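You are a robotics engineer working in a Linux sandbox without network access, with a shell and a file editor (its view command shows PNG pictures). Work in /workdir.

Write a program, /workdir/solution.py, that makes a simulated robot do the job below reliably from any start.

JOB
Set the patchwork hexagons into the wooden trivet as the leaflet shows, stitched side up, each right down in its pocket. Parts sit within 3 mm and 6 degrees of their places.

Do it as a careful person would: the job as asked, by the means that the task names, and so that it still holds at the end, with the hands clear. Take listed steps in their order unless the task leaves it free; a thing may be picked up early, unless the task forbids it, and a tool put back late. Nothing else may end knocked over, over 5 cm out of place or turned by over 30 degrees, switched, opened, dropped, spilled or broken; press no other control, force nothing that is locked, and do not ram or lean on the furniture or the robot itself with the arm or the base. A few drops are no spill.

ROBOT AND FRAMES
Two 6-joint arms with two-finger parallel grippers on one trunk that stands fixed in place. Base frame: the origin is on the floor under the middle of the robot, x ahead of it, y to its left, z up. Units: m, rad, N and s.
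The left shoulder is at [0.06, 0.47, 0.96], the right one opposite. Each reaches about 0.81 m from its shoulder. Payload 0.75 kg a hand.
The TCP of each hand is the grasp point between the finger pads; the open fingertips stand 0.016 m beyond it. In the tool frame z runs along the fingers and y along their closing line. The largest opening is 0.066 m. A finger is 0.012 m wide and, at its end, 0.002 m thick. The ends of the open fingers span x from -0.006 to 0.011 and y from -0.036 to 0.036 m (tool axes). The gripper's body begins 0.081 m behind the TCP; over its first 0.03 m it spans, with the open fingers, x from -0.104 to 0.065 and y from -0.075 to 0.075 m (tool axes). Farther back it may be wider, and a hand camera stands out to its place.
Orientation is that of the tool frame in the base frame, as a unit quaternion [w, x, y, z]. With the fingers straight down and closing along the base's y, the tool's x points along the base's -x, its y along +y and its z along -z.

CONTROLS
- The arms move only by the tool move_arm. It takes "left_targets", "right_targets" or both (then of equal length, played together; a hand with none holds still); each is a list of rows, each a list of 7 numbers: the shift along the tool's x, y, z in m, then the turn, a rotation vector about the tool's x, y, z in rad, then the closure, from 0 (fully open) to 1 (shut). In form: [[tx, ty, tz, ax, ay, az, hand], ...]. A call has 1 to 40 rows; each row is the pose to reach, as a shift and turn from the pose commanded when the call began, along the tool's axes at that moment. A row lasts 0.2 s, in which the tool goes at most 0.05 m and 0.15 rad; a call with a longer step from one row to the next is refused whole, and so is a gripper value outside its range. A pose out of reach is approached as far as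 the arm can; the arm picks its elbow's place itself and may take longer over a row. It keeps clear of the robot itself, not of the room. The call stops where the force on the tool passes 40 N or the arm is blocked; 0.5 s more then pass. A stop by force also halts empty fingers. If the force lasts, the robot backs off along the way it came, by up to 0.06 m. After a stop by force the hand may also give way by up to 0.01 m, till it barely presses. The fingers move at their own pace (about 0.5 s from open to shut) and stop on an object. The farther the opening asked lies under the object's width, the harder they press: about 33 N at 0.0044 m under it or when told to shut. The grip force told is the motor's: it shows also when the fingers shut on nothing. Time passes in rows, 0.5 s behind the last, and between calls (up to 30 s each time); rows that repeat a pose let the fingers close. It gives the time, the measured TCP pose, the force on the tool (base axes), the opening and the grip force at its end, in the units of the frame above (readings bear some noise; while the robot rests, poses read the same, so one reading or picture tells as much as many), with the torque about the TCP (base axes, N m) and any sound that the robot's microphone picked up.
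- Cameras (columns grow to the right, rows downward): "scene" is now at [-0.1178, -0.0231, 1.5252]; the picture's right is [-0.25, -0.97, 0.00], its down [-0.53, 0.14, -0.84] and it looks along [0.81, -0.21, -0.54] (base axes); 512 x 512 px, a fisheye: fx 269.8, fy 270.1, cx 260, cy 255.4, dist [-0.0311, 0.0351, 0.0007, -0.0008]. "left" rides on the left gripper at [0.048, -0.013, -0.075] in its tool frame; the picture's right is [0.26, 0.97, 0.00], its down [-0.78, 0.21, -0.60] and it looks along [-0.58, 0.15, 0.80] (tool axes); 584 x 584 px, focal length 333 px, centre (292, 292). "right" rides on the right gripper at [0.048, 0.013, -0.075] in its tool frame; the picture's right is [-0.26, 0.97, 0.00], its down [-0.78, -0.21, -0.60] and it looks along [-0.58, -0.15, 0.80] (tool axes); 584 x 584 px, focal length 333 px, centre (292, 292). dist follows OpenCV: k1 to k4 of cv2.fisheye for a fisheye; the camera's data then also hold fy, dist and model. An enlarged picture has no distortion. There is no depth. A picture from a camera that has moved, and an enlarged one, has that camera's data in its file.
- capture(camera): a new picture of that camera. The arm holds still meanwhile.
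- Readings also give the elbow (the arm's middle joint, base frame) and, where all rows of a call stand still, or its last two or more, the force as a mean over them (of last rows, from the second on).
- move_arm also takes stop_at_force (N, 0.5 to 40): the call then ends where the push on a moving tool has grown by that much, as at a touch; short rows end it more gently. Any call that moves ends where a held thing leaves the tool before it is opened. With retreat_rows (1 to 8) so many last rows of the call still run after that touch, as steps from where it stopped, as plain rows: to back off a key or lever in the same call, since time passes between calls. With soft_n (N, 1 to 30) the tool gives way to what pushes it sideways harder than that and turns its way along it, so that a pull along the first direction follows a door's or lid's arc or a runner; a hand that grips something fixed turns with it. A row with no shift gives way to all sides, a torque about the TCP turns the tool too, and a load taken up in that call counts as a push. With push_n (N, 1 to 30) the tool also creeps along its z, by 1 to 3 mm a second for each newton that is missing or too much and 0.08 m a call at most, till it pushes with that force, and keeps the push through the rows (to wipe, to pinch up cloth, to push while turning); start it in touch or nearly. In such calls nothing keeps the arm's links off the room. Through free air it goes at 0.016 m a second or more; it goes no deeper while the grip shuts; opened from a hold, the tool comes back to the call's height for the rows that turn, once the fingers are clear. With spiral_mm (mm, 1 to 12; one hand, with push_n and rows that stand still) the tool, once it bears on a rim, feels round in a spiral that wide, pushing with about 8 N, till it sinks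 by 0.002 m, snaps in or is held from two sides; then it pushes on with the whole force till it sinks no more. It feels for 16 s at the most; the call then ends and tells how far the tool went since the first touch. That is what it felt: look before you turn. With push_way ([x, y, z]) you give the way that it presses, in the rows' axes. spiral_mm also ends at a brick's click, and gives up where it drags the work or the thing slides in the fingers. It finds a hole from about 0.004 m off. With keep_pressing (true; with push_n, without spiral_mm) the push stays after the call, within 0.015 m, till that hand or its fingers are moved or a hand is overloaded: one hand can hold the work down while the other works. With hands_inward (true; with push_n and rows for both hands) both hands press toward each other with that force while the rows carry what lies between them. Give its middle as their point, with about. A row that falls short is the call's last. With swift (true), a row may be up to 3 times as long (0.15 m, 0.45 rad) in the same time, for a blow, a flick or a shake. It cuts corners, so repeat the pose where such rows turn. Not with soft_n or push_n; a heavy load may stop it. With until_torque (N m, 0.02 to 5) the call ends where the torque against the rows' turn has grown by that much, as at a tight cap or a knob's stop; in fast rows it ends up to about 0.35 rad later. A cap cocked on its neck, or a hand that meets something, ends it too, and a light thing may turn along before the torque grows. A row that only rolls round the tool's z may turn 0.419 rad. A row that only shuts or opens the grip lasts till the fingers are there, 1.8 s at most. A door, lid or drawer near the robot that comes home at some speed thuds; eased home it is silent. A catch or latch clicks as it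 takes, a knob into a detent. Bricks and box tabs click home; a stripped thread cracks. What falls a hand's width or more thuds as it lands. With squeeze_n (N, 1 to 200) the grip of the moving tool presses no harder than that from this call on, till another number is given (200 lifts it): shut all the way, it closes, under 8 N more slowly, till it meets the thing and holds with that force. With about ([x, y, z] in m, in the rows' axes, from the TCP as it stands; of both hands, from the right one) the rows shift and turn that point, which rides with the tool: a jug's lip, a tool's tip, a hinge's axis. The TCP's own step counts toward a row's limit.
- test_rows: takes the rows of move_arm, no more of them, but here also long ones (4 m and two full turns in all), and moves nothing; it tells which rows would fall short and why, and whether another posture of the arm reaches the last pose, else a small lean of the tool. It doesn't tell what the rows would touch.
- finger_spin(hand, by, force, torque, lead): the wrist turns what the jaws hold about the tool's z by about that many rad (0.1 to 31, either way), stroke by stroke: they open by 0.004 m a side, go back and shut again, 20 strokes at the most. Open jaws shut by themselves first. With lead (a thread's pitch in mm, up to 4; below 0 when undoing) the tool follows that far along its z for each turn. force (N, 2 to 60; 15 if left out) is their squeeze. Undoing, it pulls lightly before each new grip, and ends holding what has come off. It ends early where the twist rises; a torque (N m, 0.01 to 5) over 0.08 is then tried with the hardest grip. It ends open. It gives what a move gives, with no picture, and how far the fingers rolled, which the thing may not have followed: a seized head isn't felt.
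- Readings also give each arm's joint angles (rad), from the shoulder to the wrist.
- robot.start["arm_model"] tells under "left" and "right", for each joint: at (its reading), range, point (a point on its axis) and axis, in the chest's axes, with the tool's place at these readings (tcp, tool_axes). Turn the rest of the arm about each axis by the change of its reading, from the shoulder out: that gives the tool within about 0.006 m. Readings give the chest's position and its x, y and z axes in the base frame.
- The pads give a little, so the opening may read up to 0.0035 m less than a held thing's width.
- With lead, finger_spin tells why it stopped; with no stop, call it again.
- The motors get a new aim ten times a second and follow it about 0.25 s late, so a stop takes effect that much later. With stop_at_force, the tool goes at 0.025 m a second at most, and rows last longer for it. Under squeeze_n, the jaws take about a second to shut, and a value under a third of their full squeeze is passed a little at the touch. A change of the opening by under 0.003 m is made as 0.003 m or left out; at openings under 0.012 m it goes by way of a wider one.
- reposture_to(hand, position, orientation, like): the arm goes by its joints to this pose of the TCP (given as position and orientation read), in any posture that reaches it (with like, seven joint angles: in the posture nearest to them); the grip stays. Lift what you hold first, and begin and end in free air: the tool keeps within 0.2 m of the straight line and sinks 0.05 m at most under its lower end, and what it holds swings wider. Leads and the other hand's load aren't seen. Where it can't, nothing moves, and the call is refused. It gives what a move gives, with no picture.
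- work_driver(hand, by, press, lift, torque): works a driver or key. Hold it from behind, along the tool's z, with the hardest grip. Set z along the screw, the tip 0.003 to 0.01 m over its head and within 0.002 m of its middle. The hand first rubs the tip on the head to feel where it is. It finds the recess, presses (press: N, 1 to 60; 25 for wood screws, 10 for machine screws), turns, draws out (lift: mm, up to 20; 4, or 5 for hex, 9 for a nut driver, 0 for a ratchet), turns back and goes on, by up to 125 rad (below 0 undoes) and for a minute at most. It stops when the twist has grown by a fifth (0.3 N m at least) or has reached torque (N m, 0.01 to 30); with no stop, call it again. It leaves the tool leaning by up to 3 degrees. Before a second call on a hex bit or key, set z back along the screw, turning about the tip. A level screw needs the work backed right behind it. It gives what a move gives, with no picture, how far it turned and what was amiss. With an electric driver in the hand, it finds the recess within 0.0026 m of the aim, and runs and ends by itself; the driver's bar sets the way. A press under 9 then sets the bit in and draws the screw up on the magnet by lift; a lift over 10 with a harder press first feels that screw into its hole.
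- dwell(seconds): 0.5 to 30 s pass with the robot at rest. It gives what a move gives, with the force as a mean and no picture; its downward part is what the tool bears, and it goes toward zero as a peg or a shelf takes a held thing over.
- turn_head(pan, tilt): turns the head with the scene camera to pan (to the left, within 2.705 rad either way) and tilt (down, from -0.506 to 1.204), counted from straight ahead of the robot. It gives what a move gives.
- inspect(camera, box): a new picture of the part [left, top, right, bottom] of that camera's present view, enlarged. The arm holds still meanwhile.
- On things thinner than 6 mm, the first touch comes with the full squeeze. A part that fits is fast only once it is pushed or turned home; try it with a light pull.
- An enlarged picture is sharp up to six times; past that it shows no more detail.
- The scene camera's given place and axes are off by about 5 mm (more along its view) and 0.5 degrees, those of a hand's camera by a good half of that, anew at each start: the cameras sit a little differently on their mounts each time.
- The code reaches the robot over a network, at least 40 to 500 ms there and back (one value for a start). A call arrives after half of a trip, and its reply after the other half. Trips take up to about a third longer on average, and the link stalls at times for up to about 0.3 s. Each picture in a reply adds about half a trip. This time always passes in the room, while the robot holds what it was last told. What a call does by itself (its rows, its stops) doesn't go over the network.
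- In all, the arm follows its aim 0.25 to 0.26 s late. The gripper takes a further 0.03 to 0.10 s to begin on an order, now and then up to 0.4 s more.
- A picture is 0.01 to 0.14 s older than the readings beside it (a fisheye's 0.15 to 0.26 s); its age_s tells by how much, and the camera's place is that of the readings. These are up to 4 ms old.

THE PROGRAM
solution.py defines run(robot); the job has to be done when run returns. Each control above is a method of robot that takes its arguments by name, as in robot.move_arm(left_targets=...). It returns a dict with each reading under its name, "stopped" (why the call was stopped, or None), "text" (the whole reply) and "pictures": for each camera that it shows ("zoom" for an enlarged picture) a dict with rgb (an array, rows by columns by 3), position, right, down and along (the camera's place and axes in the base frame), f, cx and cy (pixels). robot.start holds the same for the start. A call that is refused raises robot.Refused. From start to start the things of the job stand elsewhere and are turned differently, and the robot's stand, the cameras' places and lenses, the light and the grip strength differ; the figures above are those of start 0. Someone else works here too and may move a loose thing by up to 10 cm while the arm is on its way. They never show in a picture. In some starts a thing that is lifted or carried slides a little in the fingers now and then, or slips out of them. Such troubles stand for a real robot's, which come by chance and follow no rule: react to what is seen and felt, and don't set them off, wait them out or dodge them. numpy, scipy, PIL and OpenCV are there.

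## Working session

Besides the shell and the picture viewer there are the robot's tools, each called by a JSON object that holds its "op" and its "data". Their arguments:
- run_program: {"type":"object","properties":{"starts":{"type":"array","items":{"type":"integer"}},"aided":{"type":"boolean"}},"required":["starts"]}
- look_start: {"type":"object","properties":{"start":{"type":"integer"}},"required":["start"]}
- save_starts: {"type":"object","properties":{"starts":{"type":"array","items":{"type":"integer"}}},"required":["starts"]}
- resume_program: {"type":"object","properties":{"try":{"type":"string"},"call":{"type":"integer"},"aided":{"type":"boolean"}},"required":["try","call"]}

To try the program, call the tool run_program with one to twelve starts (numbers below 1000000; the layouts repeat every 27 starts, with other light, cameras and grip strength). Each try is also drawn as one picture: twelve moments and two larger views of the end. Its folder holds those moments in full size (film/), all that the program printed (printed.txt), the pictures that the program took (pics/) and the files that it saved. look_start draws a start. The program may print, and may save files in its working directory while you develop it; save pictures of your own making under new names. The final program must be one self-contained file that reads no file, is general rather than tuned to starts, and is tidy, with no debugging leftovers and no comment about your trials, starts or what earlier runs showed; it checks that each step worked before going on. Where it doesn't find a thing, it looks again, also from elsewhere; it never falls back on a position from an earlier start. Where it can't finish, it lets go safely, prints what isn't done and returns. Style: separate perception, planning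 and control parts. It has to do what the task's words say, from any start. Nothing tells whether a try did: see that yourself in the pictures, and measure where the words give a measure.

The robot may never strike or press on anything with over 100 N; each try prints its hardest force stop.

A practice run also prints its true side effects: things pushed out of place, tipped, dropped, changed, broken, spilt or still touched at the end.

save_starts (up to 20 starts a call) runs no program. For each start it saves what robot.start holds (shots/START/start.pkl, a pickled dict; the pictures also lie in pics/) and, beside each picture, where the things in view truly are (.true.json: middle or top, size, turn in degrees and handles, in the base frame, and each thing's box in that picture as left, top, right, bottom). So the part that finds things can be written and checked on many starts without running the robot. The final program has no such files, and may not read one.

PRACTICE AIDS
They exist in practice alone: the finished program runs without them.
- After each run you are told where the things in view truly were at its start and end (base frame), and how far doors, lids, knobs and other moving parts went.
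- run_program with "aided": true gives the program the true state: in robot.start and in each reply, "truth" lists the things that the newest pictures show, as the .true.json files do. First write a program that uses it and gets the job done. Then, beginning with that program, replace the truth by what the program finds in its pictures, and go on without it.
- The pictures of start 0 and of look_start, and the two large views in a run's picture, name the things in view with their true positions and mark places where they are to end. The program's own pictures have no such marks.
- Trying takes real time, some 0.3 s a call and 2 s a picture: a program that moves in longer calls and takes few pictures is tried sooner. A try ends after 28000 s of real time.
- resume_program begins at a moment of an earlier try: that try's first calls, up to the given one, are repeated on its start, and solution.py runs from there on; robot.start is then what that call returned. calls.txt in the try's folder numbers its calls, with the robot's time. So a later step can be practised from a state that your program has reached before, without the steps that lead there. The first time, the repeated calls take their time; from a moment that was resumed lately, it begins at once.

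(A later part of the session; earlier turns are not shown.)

View /workdir/my/scene_0.png

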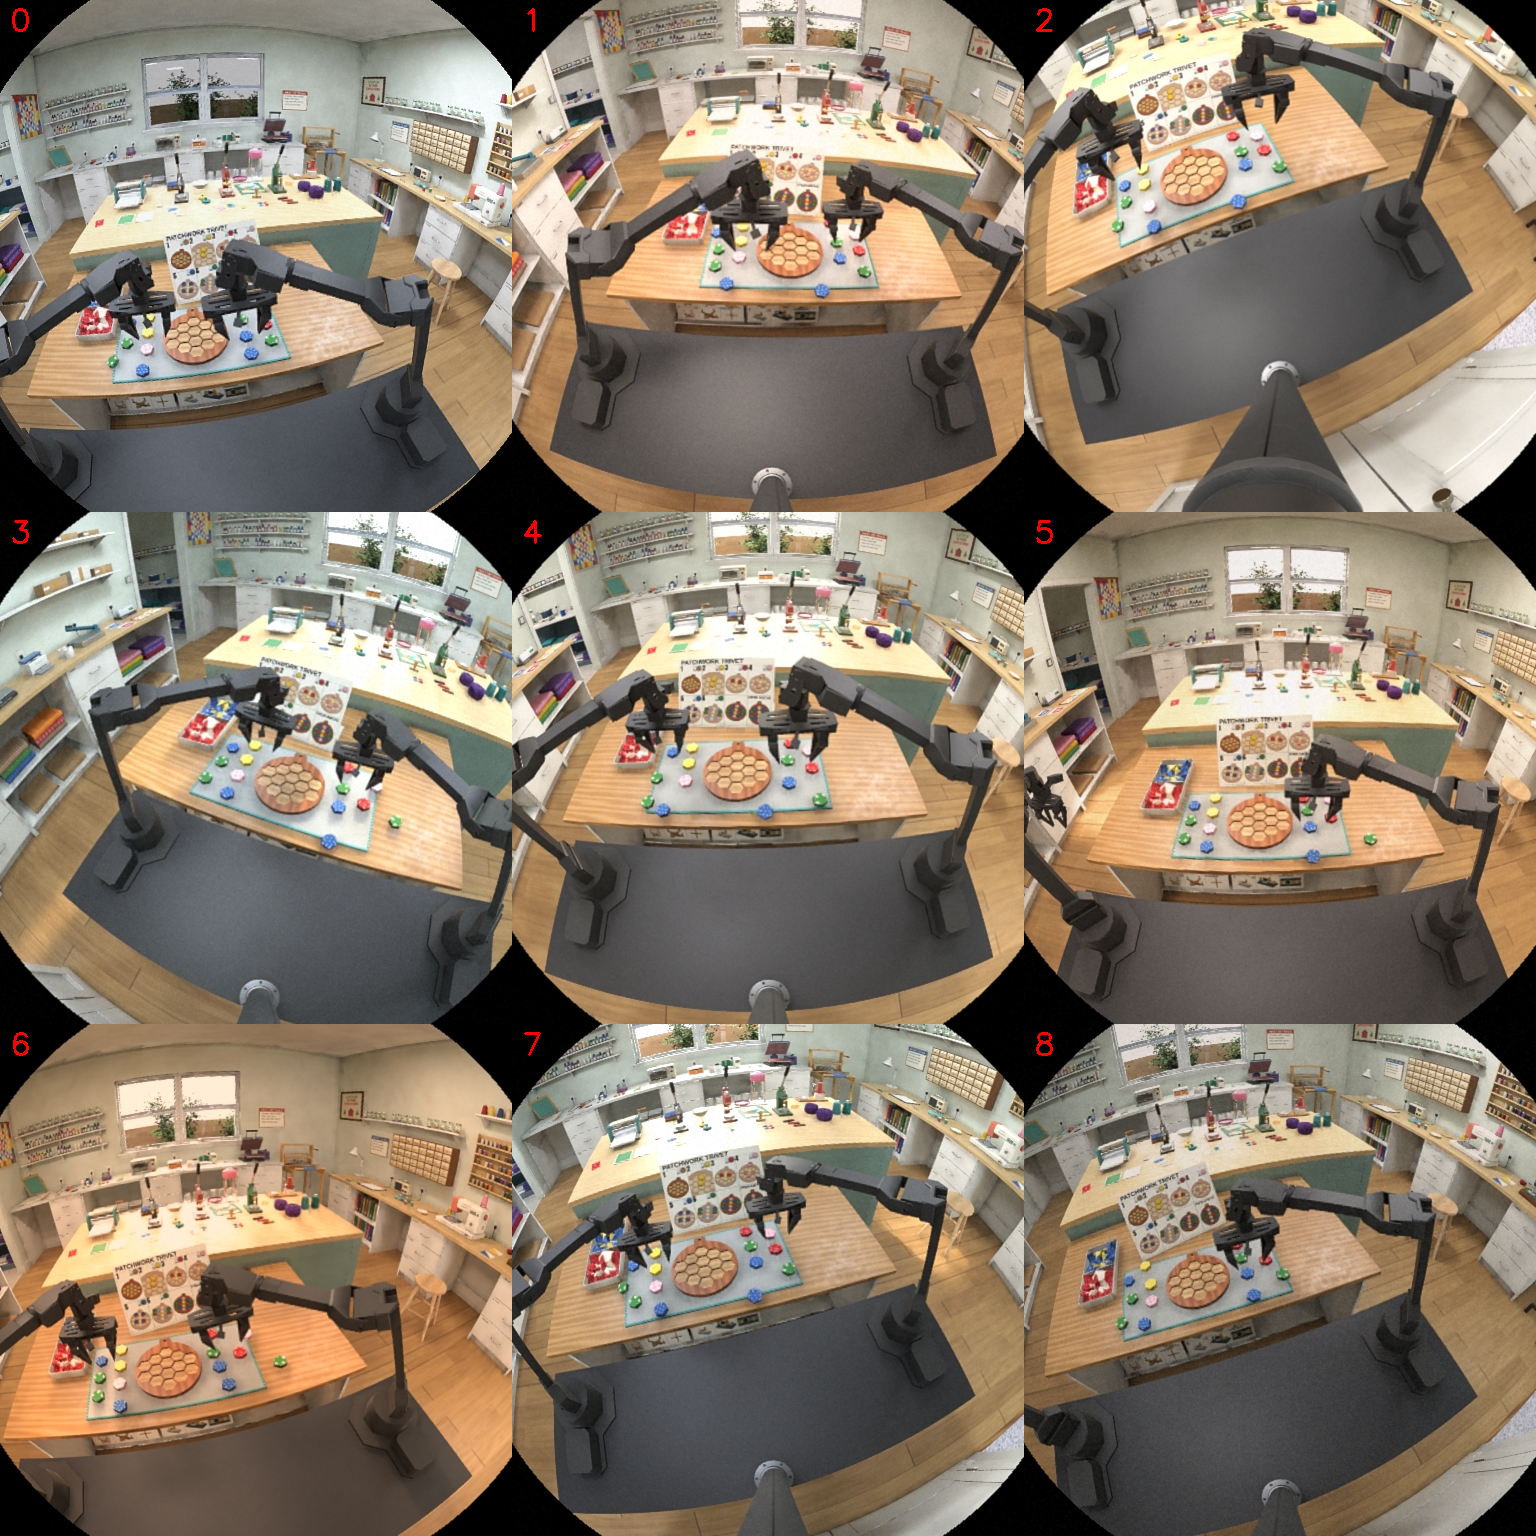

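View /workdir/my/right_0.png

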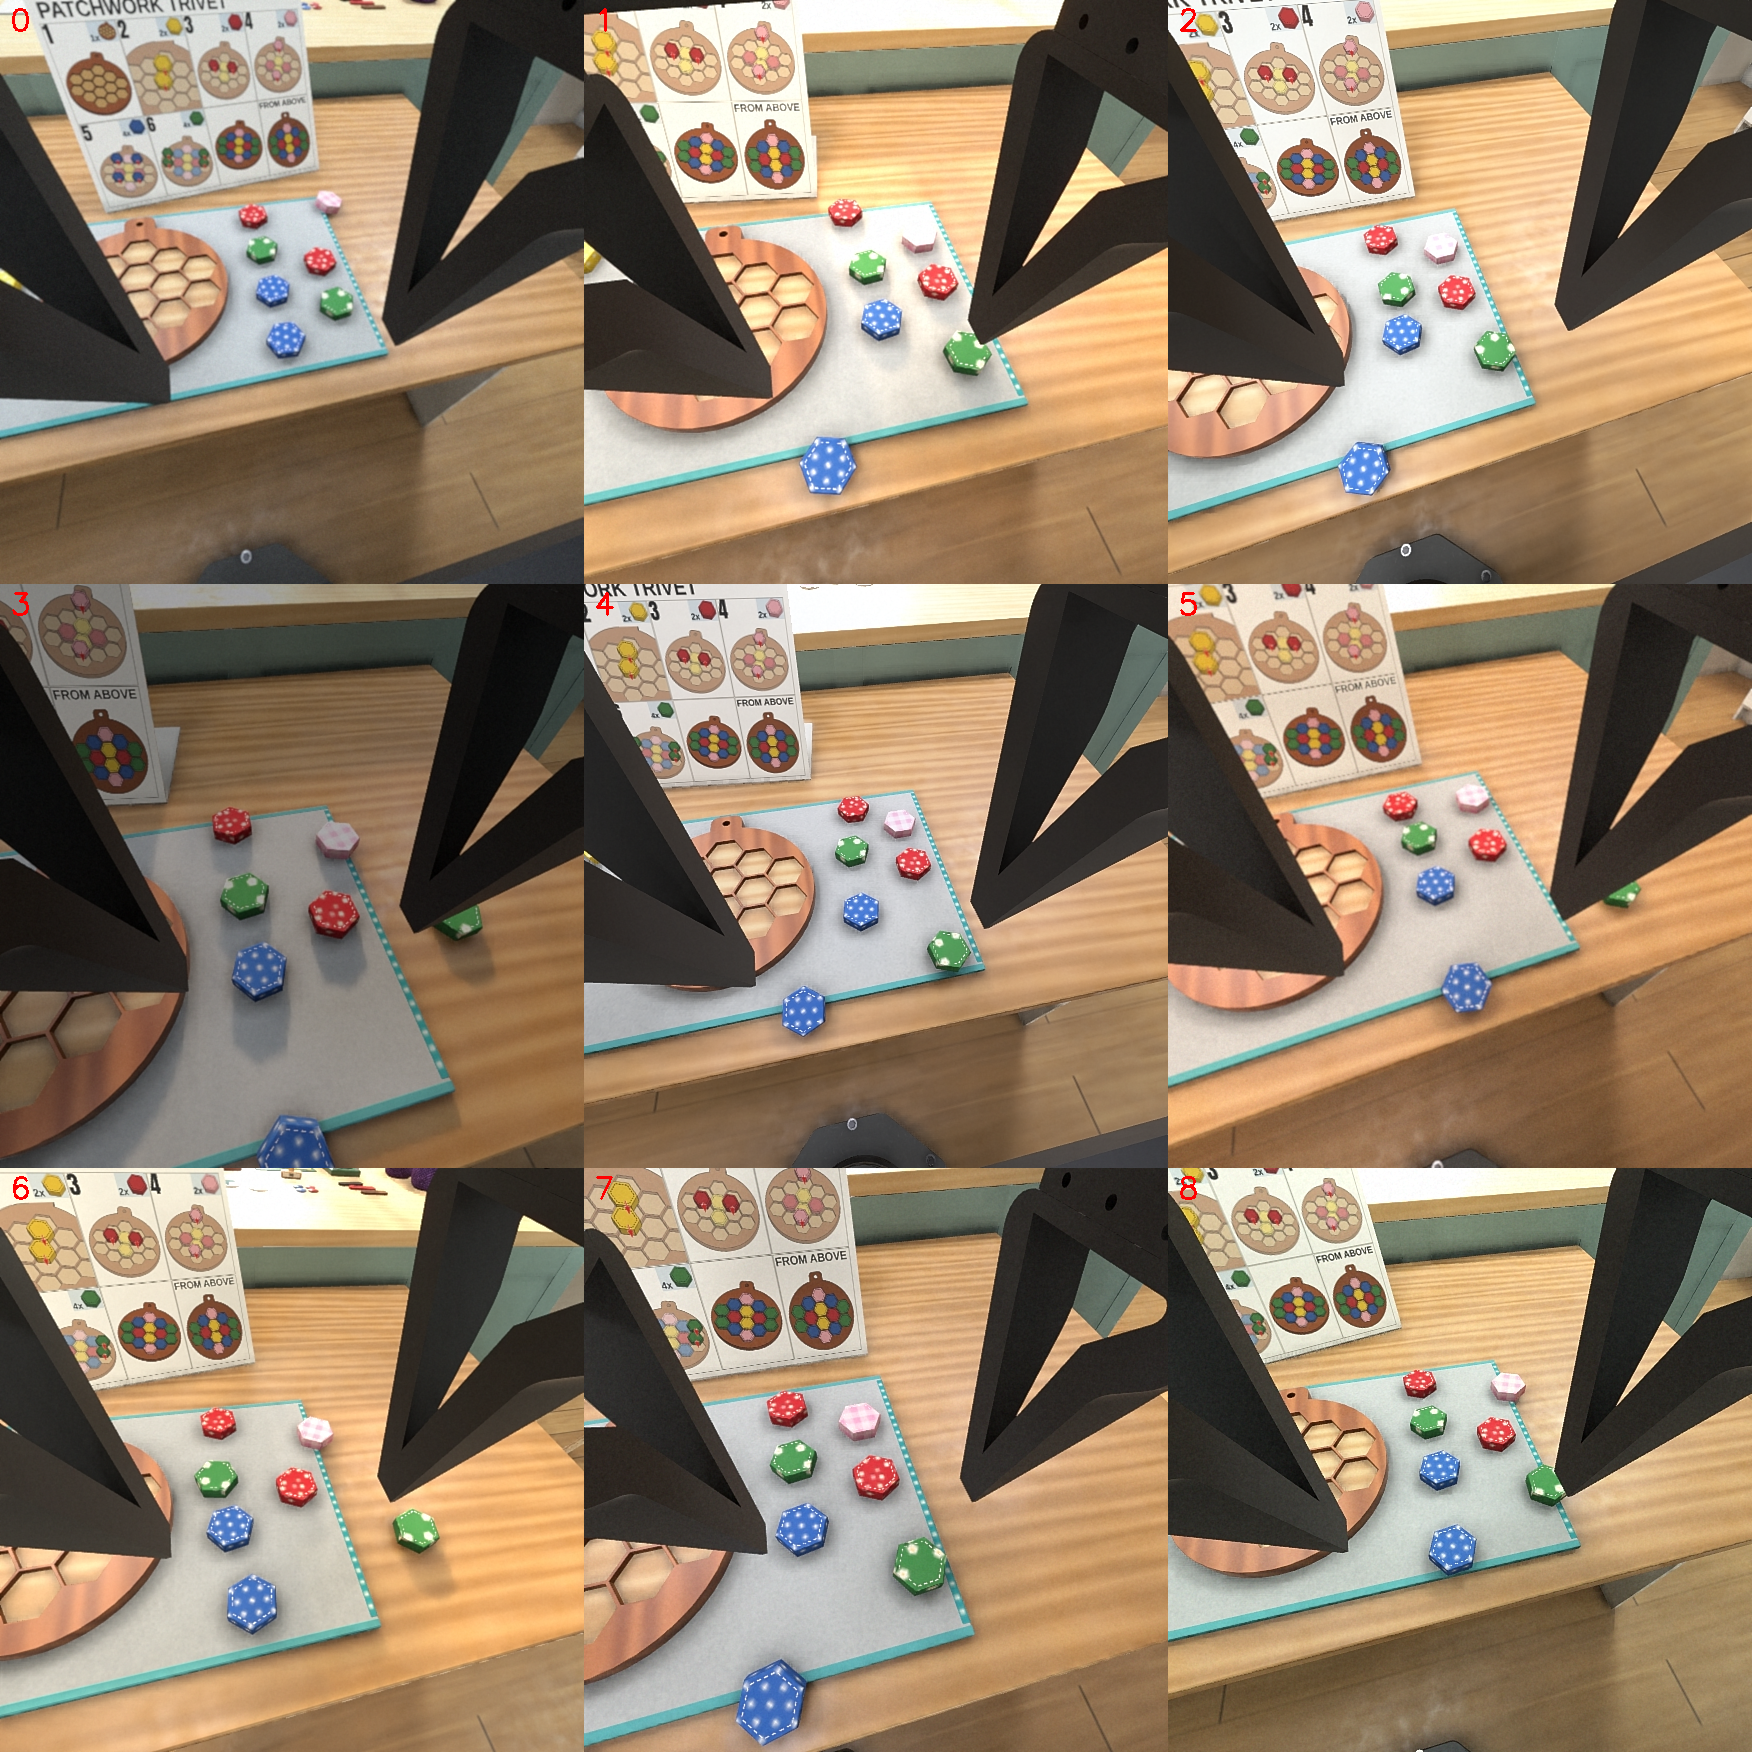

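```bash
cd /workdir; cat > base.py <<'EOF'
import numpy as np, cv2, pickle, time
from scipy.spatial.transform import Rotation as Rot

def quat(q): return Rot.from_quat([q[1],q[2],q[3],q[0]]).as_matrix()
def rv(v): return Rot.from_rotvec(v).as_matrix()
def logR(R): return Rot.from_matrix(R).as_rotvec()
DOWN=np.diag([-1.,1,-1])
def down(yaw=0.,pitch=0.): return rv([0,0,yaw])@rv([0,pitch,0])@DOWN
LOG=[]
class Arm:
    def __init__(s,robot,side):
        s.r=robot; s.side=side; s.last=robot.start
        s.p=np.array(robot.start[side+'_position']); s.R=quat(robot.start[side+'_orientation']); s.g=0.
    def rows(s,p,R,g,step=0.04,turn=0.13,hold=0):
        d=s.R.T@(np.array(p)-s.p); w=logR(s.R.T@R)
        n=int(max(1,np.ceil(np.linalg.norm(d)/step),np.ceil(np.linalg.norm(w)/turn)))
        rows=[[*(d*k/n),*(w*k/n),g] for k in range(1,n+1)]
        return [[float(x) for x in r] for r in rows+[rows[-1]]*hold]
    def move(s,p=None,R=None,g=None,step=0.04,hold=0,**kw):
        p=s.p if p is None else np.array(p,float); R=s.R if R is None else R; g=s.g if g is None else g
        rep=s.r.move_arm(**{s.side+'_targets':s.rows(p,R,g,step,hold=hold)},**kw)
        s.p,s.R,s.g=p,R,g; s.last=rep
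        LOG.append(dict(side=s.side,p=p,R=R,g=g,rep=rep))
        mp=np.array(rep[s.side+'_position']); mR=quat(rep[s.side+'_orientation'])
        print(f"t={rep['t']} {s.side} cmd {p.round(4)} err_mm {((mp-p)*1000).round(1)} rot_deg {np.degrees(logR(mR@R.T)).round(2)} F {rep[s.side+'_contact_force']} open {rep[s.side+'_opening']} {rep[s.side+'_finger_force']} stop {rep['stopped']} pics {list(rep.get('pictures',{}))}")
        return rep
def save(name='log.pkl'): pickle.dump(LOG,open(name,'wb'))
EOF
cat base.py > solution.py; cat >> solution.py <<'EOF'
def run(robot):
    L=Arm(robot,'left'); R=Arm(robot,'right')
    rep=L.move([0.30,0.55,1.0],down()); print(rep['text'])
    R.move([0.30,-0.5,1.0],down())
    rep=robot.turn_head(pan=0.07,tilt=0.8); print(rep['text'], list(rep['pictures']))
    LOG.append(dict(rep=rep))
    rep=robot.capture(camera='scene'); print(rep['text']); LOG.append(dict(rep=rep))
    rep=robot.inspect(camera='scene',box=[190,140,330,280]); print(rep['text']); LOG.append(dict(rep=rep))
    print({k:(v if k!='rgb' else v.shape) for k,v in rep['pictures']['zoom'].items()})
    rep=robot.inspect(camera='scene',box=[210,230,310,330]); LOG.append(dict(rep=rep))
    rep=robot.inspect(camera='scene',box=[140,160,380,400]); LOG.append(dict(rep=rep))
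    for p,pitch in [([0.45,0.05,0.95],0),([0.5,0.05,0.88],0),([0.55,0.05,0.83],0),([0.57,0.05,0.80],0),([0.5,0.05,0.93],0.4),([0.58,0.0,0.95],-0.3)]:
        R.move(p,down(0,pitch))
        rep=robot.capture(camera='right'); LOG.append(dict(rep=rep))
    rep=robot.inspect(camera='right',box=[150,150,450,450]); LOG.append(dict(rep=rep))
    print({k:(v if k!='rgb' else v.shape) for k,v in rep['pictures']['zoom'].items()})
    R.move([0.5,-0.137,0.85],down())
    R.move([0.52,-0.137,0.80],down())
    R.move(g=1,hold=3)
    save()
EOF
```

```text
(no output)
```

{"op": "run_program", "data": {"starts": [0], "aided": true}}

```text
start 0: the program ran to its end; ended at 20 s after 23 calls; force stops 0; side effects: none; picture: runs/003_start0/film.png
truly, at the start (base frame, m): trivet base middle [0.57, 0.05, 0.756], turned -90.0 degrees; yellow hexagon middle [0.604, 0.237, 0.756], turned 118.0 degrees; yellow hexagon middle [0.687, 0.237, 0.756], turned 105.0 degrees; red hexagon middle [0.562, -0.222, 0.756], turned 123.0 degrees; red hexagon middle [0.687, -0.137, 0.756], turned 124.0 degrees; pink hexagon middle [0.704, -0.282, 0.754], turned 30.0 degrees; pink hexagon middle [0.52, 0.237, 0.756], turned 103.0 degrees; blue hexagon middle [0.67, 0.319, 0.756], turned 113.0 degrees; blue hexagon middle [0.437, -0.137, 0.756], turned 145.0 degrees; blue hexagon middle [0.429, 0.251, 0.756], turned 179.0 degrees; blue hexagon middle [0.52, -0.137, 0.756], turned 100.0 degrees; green hexagon middle [0.562, 0.322, 0.756], turned 138.0 degrees; green hexagon middle [0.479, -0.222, 0.756], turned 98.0 degrees; green hexagon middle [0.48, 0.373, 0.756], turned -24.0 degrees; green hexagon middle [0.604, -0.137, 0.756], turned 98.0 degrees; trivet parts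 board middle [0.562, 0.05, 0.744], turned -90.0 degrees
truly, at the end (base frame, m): trivet base middle [0.57, 0.05, 0.756], turned -90.0 degrees; yellow hexagon middle [0.604, 0.237, 0.756], turned 118.0 degrees; yellow hexagon middle [0.687, 0.237, 0.756], turned 105.0 degrees; red hexagon middle [0.562, -0.222, 0.756], turned 123.0 degrees; red hexagon middle [0.687, -0.137, 0.756], turned 124.0 degrees; pink hexagon middle [0.704, -0.282, 0.754], turned 30.0 degrees; pink hexagon middle [0.52, 0.237, 0.756], turned 103.0 degrees; blue hexagon middle [0.67, 0.319, 0.756], turned 113.0 degrees; blue hexagon middle [0.437, -0.137, 0.756], turned 145.0 degrees; blue hexagon middle [0.429, 0.251, 0.756], turned 179.0 degrees; blue hexagon middle [0.52, -0.137, 0.756], turned 100.0 degrees; green hexagon middle [0.562, 0.322, 0.756], turned 138.0 degrees; green hexagon middle [0.479, -0.222, 0.756], turned 98.0 degrees; green hexagon middle [0.48, 0.373, 0.756], turned -24.0 degrees; green hexagon middle [0.604, -0.137, 0.756], turned 98.0 degrees; trivet parts board middle [0.562, 0.05, 0.744], turned -90.0 degrees
e: [0.0, 0.04, 0.07]
left_opening: 0.066
left_finger_force: 0.0
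left_joint angles: [-0.328, -0.33, 0.0, 2.117, 0.019, 1.354, -0.332]
left_elbow: [0.0212, 0.4569, 1.263]
right_position: [0.301, -0.4985, 1.0002]
right_orientation: [0.003, 0.001, 1.0, 0.01]
right_contact_force: [1.6, 0.6, 2.2]
right_wrist_torque: [0.0, 0.04, -0.06]
right_opening: 0.066
right_finger_force: 0.1
right_joint angles: [-0.133, -0.365, 0.0, 2.142, 0.019, 1.363, -0.136]
right_elbow: [0.0092, -0.463, 1.262]
chest position: [-0.0, 0.0001, 0.96]
chest axes: [[1.0, 0.0, 0.0], [0.0, 1.0, 0.0], [0.0, 0.0, 1.0]]
head pan, tilt: [0.072, 0.799] []
taken
3.32 times; it has an f, cx and cy of its own
{'position': array([-0.124 ,  0.0059,  1.5054]), 'right': array([ 0.0708, -0.9975,  0.    ]), 'down': array([-0.7146, -0.0507, -0.6977]), 'along': array([ 0.696 ,  0.0494, -0.7164]), 'f': 896.8, 'cx': 255.8, 'cy': 424.5, 'age_s': 0.235, 'rgb': (512, 512, 3)}
t=10.5 right cmd [0.45 0.05 0.95] err_mm [-21.8 -83.7   4.2] rot_deg [-0.34  0.69 -0.11] F [-3.5, -4.1, 0.3] open 0.066 0.1 stop None pics []
t=11.3 right cmd [0.5  0.05 0.88] err_mm [-67.8 -79.   72.6] rot_deg [ 0.69 -0.23 -0.11] F [-0.2, -0.5, 1.5] open 0.066 0.0 stop None pics []
t=12.2 right cmd [0.55 0.05 0.83] err_mm [-115.2  -80.   117.2] rot_deg [ 0.57 -0.11 -0.23] F [-0.3, -0.2, 0.3] open 0.066 0.1 stop None pics []
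t=13.1 right cmd [0.57 0.05 0.8 ] err_mm [-129.9  -81.9  135.8] rot_deg [ 0.23  0.23 -0.11] F [-1.5, -0.2, 1.5] open 0.066 0.0 stop None pics []
t=13.9 right cmd [0.5  0.05 0.93] err_mm [-63.6 -83.1   5.6] rot_deg [ -0.09 -21.66   0.14] F [-2.1, -0.9, 0.5] open 0.066 0.1 stop None pics []
t=15.8 right cmd [0.58 0.   0.95] err_mm [-74.2 -86.9  24.7] rot_deg [ -0.39 -20.62  -0.52] F [5.7, 5.8, -0.5] open 0.066 0.0 stop None pics []
{'position': array([ 0.4224, -0.0721,  1.0033]), 'right': array([0.2113, 0.9661, 0.1486]), 'down': array([ 0.2422, -0.199 ,  0.9496]), 'along': array([ 0.947 , -0.1647, -0.276 ]), 'f': 648.7, 'cx': 276.4, 'cy': 276.4, 'age_s': 0.04, 'rgb': (584, 584, 3)}
t=17.5 right cmd [ 0.5   -0.137  0.85 ] err_mm [-35.1 -85.2   6.7] rot_deg [ -0.12 -21.2   -0.46] F [3.9, 3.4, -2.2] open 0.066 0.1 stop None pics []
t=18.5 right cmd [ 0.52  -0.137  0.8  ] err_mm [-21.9 -86.3  23. ] rot_deg [  0.35 -21.32  -0.46] F [-4.1, -1.3, -0.1] open 0.066 0.0 stop None pics []
t=20.2 right cmd [ 0.52  -0.137  0.8  ] err_mm [-19.8 -85.3  23.1] rot_deg [  0.46 -21.56  -0.23] F [-3.9, -2.6, 1.1] open 0.0 25.9 stop None pics []
```

```bash
cd /workdir; ls runs/003_start0 runs/003_start0/pics; cat runs/003_start0/calls.txt | cut -c1-250; head -c 2500 runs/003_start0/printed.txt; python3 -c "
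import pickle
L=pickle.load(open('runs/003_start0/log.pkl','rb'))
for e in L[7:9]: print(e['rep']['text'], e['rep'].keys())
"
```

```text
runs/003_start0:
calls.txt
film
film.png
log.pkl
pics
printed.txt
solution.py

runs/003_start0/pics:
000_left.json
000_left.png
000_right.json
000_right.png
000_scene.json
000_scene.png
005_scene.json
005_scene.png
006_zoom.json
006_zoom.png
007_zoom.json
007_zoom.png
008_zoom.json
008_zoom.png
010_right.json
010_right.png
012_right.json
012_right.png
015_right.json
015_right.png
017_right.json
017_right.png
019_right.json
019_right.png
021_right.json
021_right.png
022_zoom.json
022_zoom.png
1 2.8 s move_arm
2 5.6 s move_arm
3 6.8 s turn_head
4 6.9 s capture
5 7.0 s inspect
6 7.1 s inspect
7 7.2 s inspect
8 10.5 s move_arm
9 10.6 s capture
10 11.3 s move_arm
11 11.4 s capture
12 12.2 s move_arm
13 12.3 s capture
14 13.1 s move_arm
15 13.1 s capture
16 13.9 s move_arm
17 14.0 s capture
18 15.8 s move_arm
19 15.8 s capture
20 15.9 s inspect
21 17.5 s move_arm
22 18.5 s move_arm
23 20.2 s move_arm
t=2.8 left cmd [0.3  0.55 1.  ] err_mm [ 0.2 -2.  -0.5] rot_deg [-0.92 -0.46  0.34] F [0.4, -0.9, 1.5] open 0.066 0.2 stop None pics []
t: 2.8
left_position: [0.3002, 0.548, 0.9995]
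left_orientation: [0.004, -0.003, 1.0, -0.008]
left_contact_force: [0.4, -0.9, 1.5]
left_wrist_torque: [-0.01, 0.09, 0.05]
left_opening: 0.066
left_finger_force: 0.2
left_joint angles: [-0.328, -0.33, 0.0, 2.115, 0.017, 1.354, -0.328]
left_elbow: [0.0212, 0.4569, 1.263]
right_position: [0.2766, -0.0828, 1.0774]
right_orientation: [-0.004, -0.003, 1.0, -0.007]
right_contact_force: [1.7, 1.5, 0.7]
right_wrist_torque: [-0.05, 0.05, 0.02]
right_opening: 0.066
right_finger_force: 0.0
right_joint angles: [1.059, 0.323, 0.0, 1.075, 0.002, 1.761, 1.054]
right_elbow: [0.1342, -0.3381, 1.2259]
left joints allow a turn about the tool's z of: [2.618, -3.316]
chest position: [-0.0, 0.0001, 0.96]
chest axes: [[1.0, 0.0, 0.0], [0.0, 1.0, 0.0], [0.0, 0.0, 1.0]]
head pan, tilt: [-0.253, 0.574]
t=5.6 right cmd [ 0.3 -0.5  1. ] err_mm [0.4 2.  0.7] rot_deg [ 1.03 -0.11 -0.34] F [1.1, 0.3, 2.4] open 0.066 0.1 stop None pics []
t: 6.8
left_position: [0.2999, 0.5478, 0.9987]
left_orientation: [0.004, -0.002, 1.0, -0.009]
left_contact_force: [-0.3, -0.4, 0.5]
left_wrist_torque: [0.0, 0.04, 0.07]
left_opening: 0.066
left_finger_force: 0.0
left_joint angles: [-0.328, -0.33, 0.0, 2.117, 0.019, 1.354, -0.332]
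left_elbow: [0.0212, 0.4569, 1.263]
right_position: [0.301, -0.4985, 1.0002]
right_orientation: [0.003, 0.001, 1.0, 0.01]
right_contact_force: [1.6, 0.6, 2.2]
right_wrist_torque: [0.0, 0.04, -0.06]
right_opening: 0.066
right_finger_force: 0.1
right_joint angles: [-0.133, -0.365, 0.0, 2.142, 0.019, 1.363, -0.136]
right_elbow: [0.0092, -0.463, 1.262]
chest position: [-0.0, 0.0001, 0.96]
chest axes: [[1.0, 0.0, 0.0], [0.0, 1.0, 0.0], [0.0, 0.0, 1.0]]
head pan, tilt: [0.072, 0.799] []
taken
3.32 times; it has an f, cx and cy of its own
{'position': array([-0.124 ,  0.0059,  1.5054]), 'right': array([ 0.0708, -0.9975,  0.    ]), 'down': array([-0.7146, -0.0507, -0.6977]), 'along': array([ 0.696 ,  0.0494, -0.7164]), 'f': 896.8, 'cx': 255.8, 'cy': 424.5, 'age_s': 0.235, 'rgb': (512, 512, 3)}
t=10.5 right cmd [0.45 0.05 0.95] err_mm [-21.8 -83.7   4.2] rot_deg [-0.34  0.69 -0.11] F [-3.5, -4.1, 0.3] open 0.066 0.1 stop None pics []
t=11.3 right cmd [0.5  0.05 0.88] err_mm [-67.8 -79.   72.6] rot_deg [ 0.69 -0.23 -0.11] F [-0.2, -0.5, 1.5] open 0.066 0.0 stop None pics []
t=12.2 right cmd [0.55 0.05 0.83] et: 10.5
left_position: [0.2996, 0.5478, 0.9983]
left_orientation: [0.003, -0.002, 1.0, -0.01]
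left_contact_force: [0.3, 0.0, 2.0]
left_wrist_torque: [0.0, 0.04, 0.01]
left_opening: 0.066
left_finger_force: 0.0
left_joint angles: [-0.33, -0.33, 0.0, 2.119, 0.019, 1.354, -0.332]
left_elbow: [0.0221, 0.4571, 1.2629]
right_position: [0.4282, -0.0337, 0.9542]
right_orientation: [-0.006, 0.001, 1.0, -0.003]
right_contact_force: [-3.5, -4.1, 0.3]
right_wrist_torque: [0.06, 0.0, 0.07]
right_opening: 0.066
right_finger_force: 0.1
right_joint angles: [0.867, 1.012, 0.0, 0.269, 0.005, 1.873, 0.869]
right_elbow: [0.245, -0.2519, 1.0679]
right hand out of reach, approached as far as the arm can: row 13 (row 13: the arm is stretched; short by 0.009 m and 0.0 rad)
right joints allow a turn about the tool's z of: [2.094, -3.84]
chest position: [-0.0, 0.0001, 0.96]
chest axes: [[1.0, 0.0, 0.0], [0.0, 1.0, 0.0], [0.0, 0.0, 1.0]]
head pan, tilt: [0.072, 0.799] dict_keys(['stopped', 'text', 't', 'left_position', 'left_orientation', 'left_contact_force', 'left_wrist_torque', 'left_opening', 'left_finger_force', 'left_joint angles', 'left_elbow', 'right_position', 'right_orientation', 'right_contact_force', 'right_wrist_torque', 'right_opening', 'right_finger_force', 'right_joint angles', 'right_elbow', 'right hand out of reach, approached as far as the arm can', "right joints allow a turn about the tool's z of", 'chest position', 'chest axes', 'head pan, tilt', 'truth', 'pictures'])
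taken dict_keys(['stopped', 'text', 'taken', 'truth', 'pictures'])
```

View /workdir/runs/003_start0/pics/006_zoom.png

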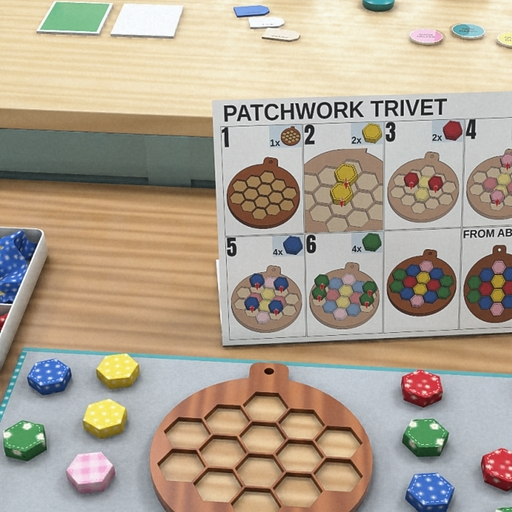

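View /workdir/runs/003_start0/pics/007_zoom.png

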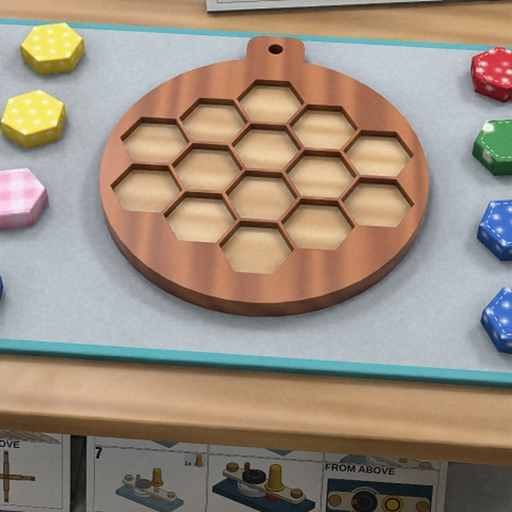

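View /workdir/runs/003_start0/pics/017_right.png

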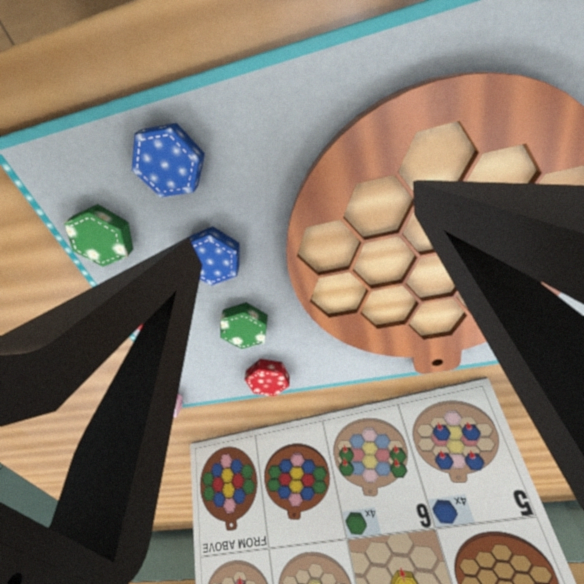

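View /workdir/runs/003_start0/film.png

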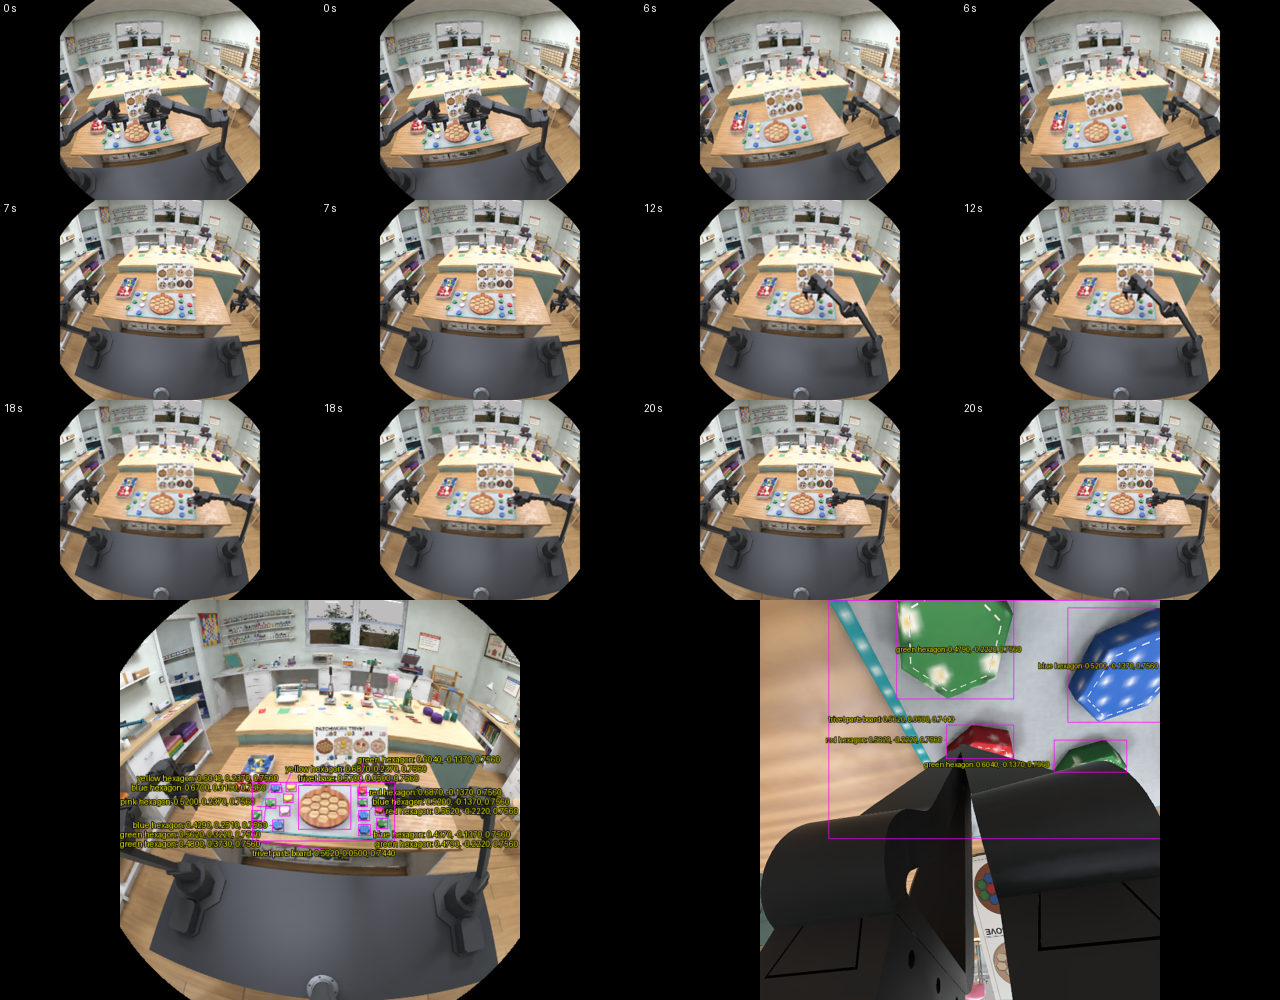

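```bash
cd /workdir; cat > base.py <<'EOF'
import numpy as np, cv2, pickle, time
from scipy.spatial.transform import Rotation as Rot
np.set_printoptions(suppress=True,linewidth=200)
def quat(q): return Rot.from_quat([q[1],q[2],q[3],q[0]]).as_matrix()
def toquat(R):
    q=Rot.from_matrix(R).as_quat(); return [float(q[3]),float(q[0]),float(q[1]),float(q[2])]
def rv(v): return cv2.Rodrigues(np.asarray(v,float))[0]
def logR(R): return Rot.from_matrix(R).as_rotvec()
DOWN=np.diag([-1.,1,-1])
def tool(az,tilt,flip=False):
    """fingers lean by tilt toward azimuth az (deg); flip: camera on top"""
    R=rv([0,0,np.radians(az)])@rv([0,-np.radians(tilt),0])@DOWN
    return R@rv([0,0,np.pi]) if flip else R
class Kin:
    def __init__(s,start,side):
        m=start['arm_model'][side]; s.idx=[0,1,3,4,5,6]
        s.at=np.array(m['at'])[s.idx]; s.rng=np.array(m['range'])[s.idx]
        c=np.array(start['chest position'])
        s.pt=np.array(m['point'])[s.idx]+c; s.ax=np.array(m['axis'])[s.idx]; s.ax/=np.linalg.norm(s.ax,axis=1)[:,None]
        s.p0=np.array(m['tcp'])+c; s.R0=Rot.from_matrix(np.array(m['tool_axes']).T).as_matrix()
    def fk(s,q,jac=False):
        R=np.eye(3); t=np.zeros(3); A=[];P=[]
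        for i in range(6):
            A.append(R@s.ax[i]); P.append(R@s.pt[i]+t)
            Ri=rv(s.ax[i]*(q[i]-s.at[i])); t=t+R@(s.pt[i]-Ri@s.pt[i]); R=R@Ri
        p=R@s.p0+t; R=R@s.R0
        if jac:
            A=np.array(A);P=np.array(P)
            return p,R,np.vstack([np.cross(A,p-P).T,A.T])
        return p,R
    def ik(s,p,R,q0):
        q=np.array(q0,float)
        for it in range(60):
            pp,RR,J=s.fk(q,True); e=np.r_[p-pp,logR(R@RR.T)]
            if np.abs(e).max()<1e-5: return q
            dq=np.linalg.solve(J.T@J+1e-5*np.eye(6),J.T@e); q+=dq*min(1,0.4/np.abs(dq).max()); q[2]=max(q[2],0.22)
        return None
    def solve(s,p,R):
        sh=s.pt[1]; w=np.array(p)-0.2*R[:,2]-sh; az=np.arctan2(w[1],w[0])*s.ax[0][2]
        for roll in (0,2.5,-2.5):
            q=s.ik(np.array(p),R,[az,0.7,1.0,0,1.0,roll])
            if q is not None:
                q[5]=(q[5]+np.pi)%(2*np.pi)-np.pi
                return q
LOG=[]
class Arm:
    def __init__(s,robot,side):
        s.r=robot; s.side=side; s.kin=Kin(robot.start,side); s.g=0.; s.sync(robot.start)
    def read(s,rep):
        s.mp=np.array(rep[s.side+'_position']); s.mR=quat(rep[s.side+'_orientation']); s.q=np.array(rep[s.side+'_joint angles'])[s.kin.idx]
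    def sync(s,rep):
        s.read(rep); s.p,s.R=s.mp,s.mR
    def rows(s,p,R,g,step=0.04,turn=0.13,hold=0):
        d=s.R.T@(np.array(p)-s.p); w=logR(s.R.T@R)
        n=int(max(1,np.ceil(np.linalg.norm(d)/step),np.ceil(np.linalg.norm(w)/turn)))
        rows=[[*(d*k/n),*(w*k/n),g] for k in range(1,n+1)]
        return [[float(x) for x in r] for r in rows+[rows[-1]]*hold]
    def report(s,rep,p,R):
        LOG.append(dict(side=s.side,p=p,R=R,g=s.g,rep=rep))
        extra=[k+': '+str(v) for k,v in rep.items() if 'reach' in k or 'sound' in k]
        print(f"t={rep['t']} {s.side[0]} {p.round(4)} e {((s.mp-p)*1000).round(1)} r {np.degrees(logR(s.mR@R.T)).round(1)} F {rep[s.side+'_contact_force']} o {rep[s.side+'_opening']} {rep[s.side+'_finger_force']} q {s.q} {rep['stopped'] or ''} {extra or ''}")
        if extra or rep['stopped']: s.sync(rep)
    def move(s,p=None,R=None,g=None,step=0.04,hold=0,**kw):
        p=s.p if p is None else np.array(p,float); R=s.R if R is None else R; g=s.g if g is None else g
        rep=s.r.move_arm(**{s.side+'_targets':s.rows(p,R,g,step,hold=hold)},**kw)
        s.p,s.R,s.g=p,R,g; s.read(rep); s.report(rep,p,R)
        return rep
    def posture(s,p,R):
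        p=np.array(p,float); q=s.kin.solve(p,R); print('ik',None if q is None else q.round(2))
        like=[float(x) for x in np.insert(q,2,0)]
        rep=s.r.reposture_to(hand=s.side,position=[float(x) for x in p],orientation=toquat(R),like=like)
        s.p,s.R=p,R; s.read(rep); s.report(rep,p,R)
    def cap(s):
        rep=s.r.capture(camera=s.side); LOG.append(dict(rep=rep,side=s.side)); return rep
def zoom(robot,cam,box):
    rep=robot.inspect(camera=cam,box=[int(b) for b in box]); LOG.append(dict(rep=rep)); return rep
def proj(c,P):
    d=np.asarray(P)-c['position']; x,y,z=d@c['right'],d@c['down'],d@c['along']
    if c.get('model')=='fisheye':
        r=np.hypot(x,y); th=np.arctan2(r,z); k=c['dist']; td=th*(1+k[0]*th**2+k[1]*th**4+k[2]*th**6+k[3]*th**8)
        return np.stack([c['cx']+c['f']*td*x/r,c['cy']+c['fy']*td*y/r],-1)
    return np.stack([c['cx']+c['f']*x/z,c['cy']+c['f']*y/z],-1)
def zoomat(robot,c,P,half):
    u=proj(c,P); return zoom(robot,'scene',[u[0]-half,u[1]-half,u[0]+half,u[1]+half])
def save(name='log.pkl'): pickle.dump(LOG,open(name,'wb'))
EOF
python3 - <<'EOF'
from base import *
s=pickle.load(open('/workdir/shots/0/start.pkl','rb'))
for side,sg in (('left',-1),('right',1)):
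    k=Kin(s,side)
    for p in ([0.557,0.05,0.785],[0.634,0.05,0.785],[0.48,0.05,0.785],[0.58,0.14,0.785],[0.53,-0.04,0.785],[0.557,0.05,0.85]):
        for tilt in (20,30,40,45):
            q=k.solve(p,tool(30*sg,tilt,True))
            if q is not None: print(side,p,tilt,q.round(2))
EOF
```

```text
left [0.557, 0.05, 0.785] 20 [ 0.72  1.08  0.74 -0.08  0.98 -2.91]
left [0.557, 0.05, 0.785] 30 [ 0.73  0.96  1.04 -0.18  0.63 -2.82]
left [0.557, 0.05, 0.785] 40 [ 0.75  0.9   1.24 -0.43  0.34 -2.56]
left [0.557, 0.05, 0.785] 45 [ 0.75  0.89  1.32 -0.77  0.23 -2.22]
left [0.634, 0.05, 0.785] 40 [ 0.66  1.15  0.73 -0.16  0.57 -2.91]
left [0.634, 0.05, 0.785] 45 [ 0.66  1.1   0.87 -0.25  0.4  -2.82]
left [0.48, 0.05, 0.785] 20 [ 0.82  0.85  1.22 -0.15  0.75 -2.76]
left [0.48, 0.05, 0.785] 30 [ 0.84  0.78  1.41 -0.34  0.48 -2.56]
left [0.48, 0.05, 0.785] 40 [ 0.86  0.75  1.55 -0.92  0.27 -1.99]
left [0.48, 0.05, 0.785] 45 [ 0.87  0.75  1.61 -1.47  0.24 -1.43]
left [0.58, 0.14, 0.785] 20 [ 0.57  0.91  1.08 -0.02  0.8  -3.08]
left [0.58, 0.14, 0.785] 30 [ 0.57  0.83  1.3  -0.05  0.49 -3.05]
left [0.58, 0.14, 0.785] 40 [ 0.58  0.79  1.46 -0.18  0.19 -2.92]
left [0.58, 0.14, 0.785] 45 [ 0.58  0.79  1.53 -0.78  0.06 -2.33]
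left [0.53, -0.04, 0.785] 30 [ 0.88  1.23  0.5  -0.22  0.93 -2.7 ]
left [0.53, -0.04, 0.785] 40 [ 0.89  1.08  0.86 -0.44  0.58 -2.48]
left [0.53, -0.04, 0.785] 45 [ 0.9   1.05  0.97 -0.64  0.45 -2.28]
left [0.557, 0.05, 0.85] 20 [ 0.72  1.01  0.67 -0.08  1.12 -2.92]
left [0.557, 0.05, 0.85] 30 [ 0.73  0.86  1.01 -0.15  0.76 -2.85]
left [0.557, 0.05, 0.85] 40 [ 0.75  0.78  1.23 -0.32  0.46 -2.68]
left [0.557, 0.05, 0.85] 45 [ 0.75  0.76  1.32 -0.51  0.33 -2.49]
right [0.557, 0.05, 0.785] 40 [ 0.87  1.25  0.53 -0.33  0.72 -2.62]
right [0.557, 0.05, 0.785] 45 [ 0.88  1.18  0.71 -0.48  0.55 -2.47]
right [0.48, 0.05, 0.785] 20 [ 0.93  1.31  0.29 -0.15  1.22 -2.71]
right [0.48, 0.05, 0.785] 30 [ 0.95  1.07  0.82 -0.3   0.79 -2.55]
right [0.48, 0.05, 0.785] 40 [ 0.98  0.99  1.05 -0.59  0.53 -2.26]
right [0.48, 0.05, 0.785] 45 [ 0.99  0.97  1.14 -0.84  0.44 -2.01]
right [0.53, -0.04, 0.785] 20 [ 0.77  1.01  0.88 -0.1   0.91 -2.85]
right [0.53, -0.04, 0.785] 30 [ 0.78  0.91  1.14 -0.23  0.59 -2.73]
right [0.53, -0.04, 0.785] 40 [ 0.8   0.86  1.32 -0.57  0.33 -2.39]
right [0.53, -0.04, 0.785] 45 [ 0.8   0.85  1.39 -0.98  0.24 -1.98]
right [0.557, 0.05, 0.85] 40 [ 0.87  1.15  0.51 -0.3   0.84 -2.67]
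right [0.557, 0.05, 0.85] 45 [ 0.88  1.07  0.71 -0.41  0.65 -2.55]
```

```bash
cd /workdir; cat base.py > solution.py; cat >> solution.py <<'EOF'
def run(robot):
    L=Arm(robot,'left'); R=Arm(robot,'right')
    L.move([0.30,0.55,1.0],DOWN)
    R.move([0.30,-0.5,1.0],DOWN)
    robot.turn_head(pan=0.07,tilt=0.8)
    c=robot.capture(camera='scene')['pictures']['scene']
    zoomat(robot,c,[0.80,-0.06,0.84],40)
    zoomat(robot,c,[0.557,0.05,0.765],43)
    zoomat(robot,c,[0.557,0.05,0.765],130)
    # gripper from the side
    R.posture([0.30,-0.15,1.1],tool(90,0))
    zoomat(robot,c,[0.30,-0.15,1.16],65)
    R.move([0.30,-0.15,1.1],tool(0,0))
    zoomat(robot,c,[0.30,-0.15,1.16],65)
    R.move([0.30,-0.15,1.1],tool(0,-50))
    zoomat(robot,c,[0.33,-0.15,1.14],65)
    R.move([0.30,-0.15,1.15],tool(90,0)@rv([0.8,0,0]))
    zoomat(robot,c,[0.32,-0.15,1.19],65)
    R.posture([0.30,-0.5,1.0],DOWN)
    L.posture([0.557,0.05,0.93],tool(-30,35,True)); L.cap()
    for p in ([0.557,0.05,0.87],[0.557,0.05,0.82],[0.6,0.05,0.82],[0.52,0.237,0.82],[0.604,0.237,0.82],[0.429,0.251,0.82]):
        L.move(p); L.cap()
    zoomat(robot,c,[0.40,0.28,0.85],60)
    L.move([0.429,0.251,0.9]); L.move(g=0.3,hold=3); L.cap(); L.move(g=1,hold=3); L.cap()
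    save()
EOF
```

```text
(no output)
```

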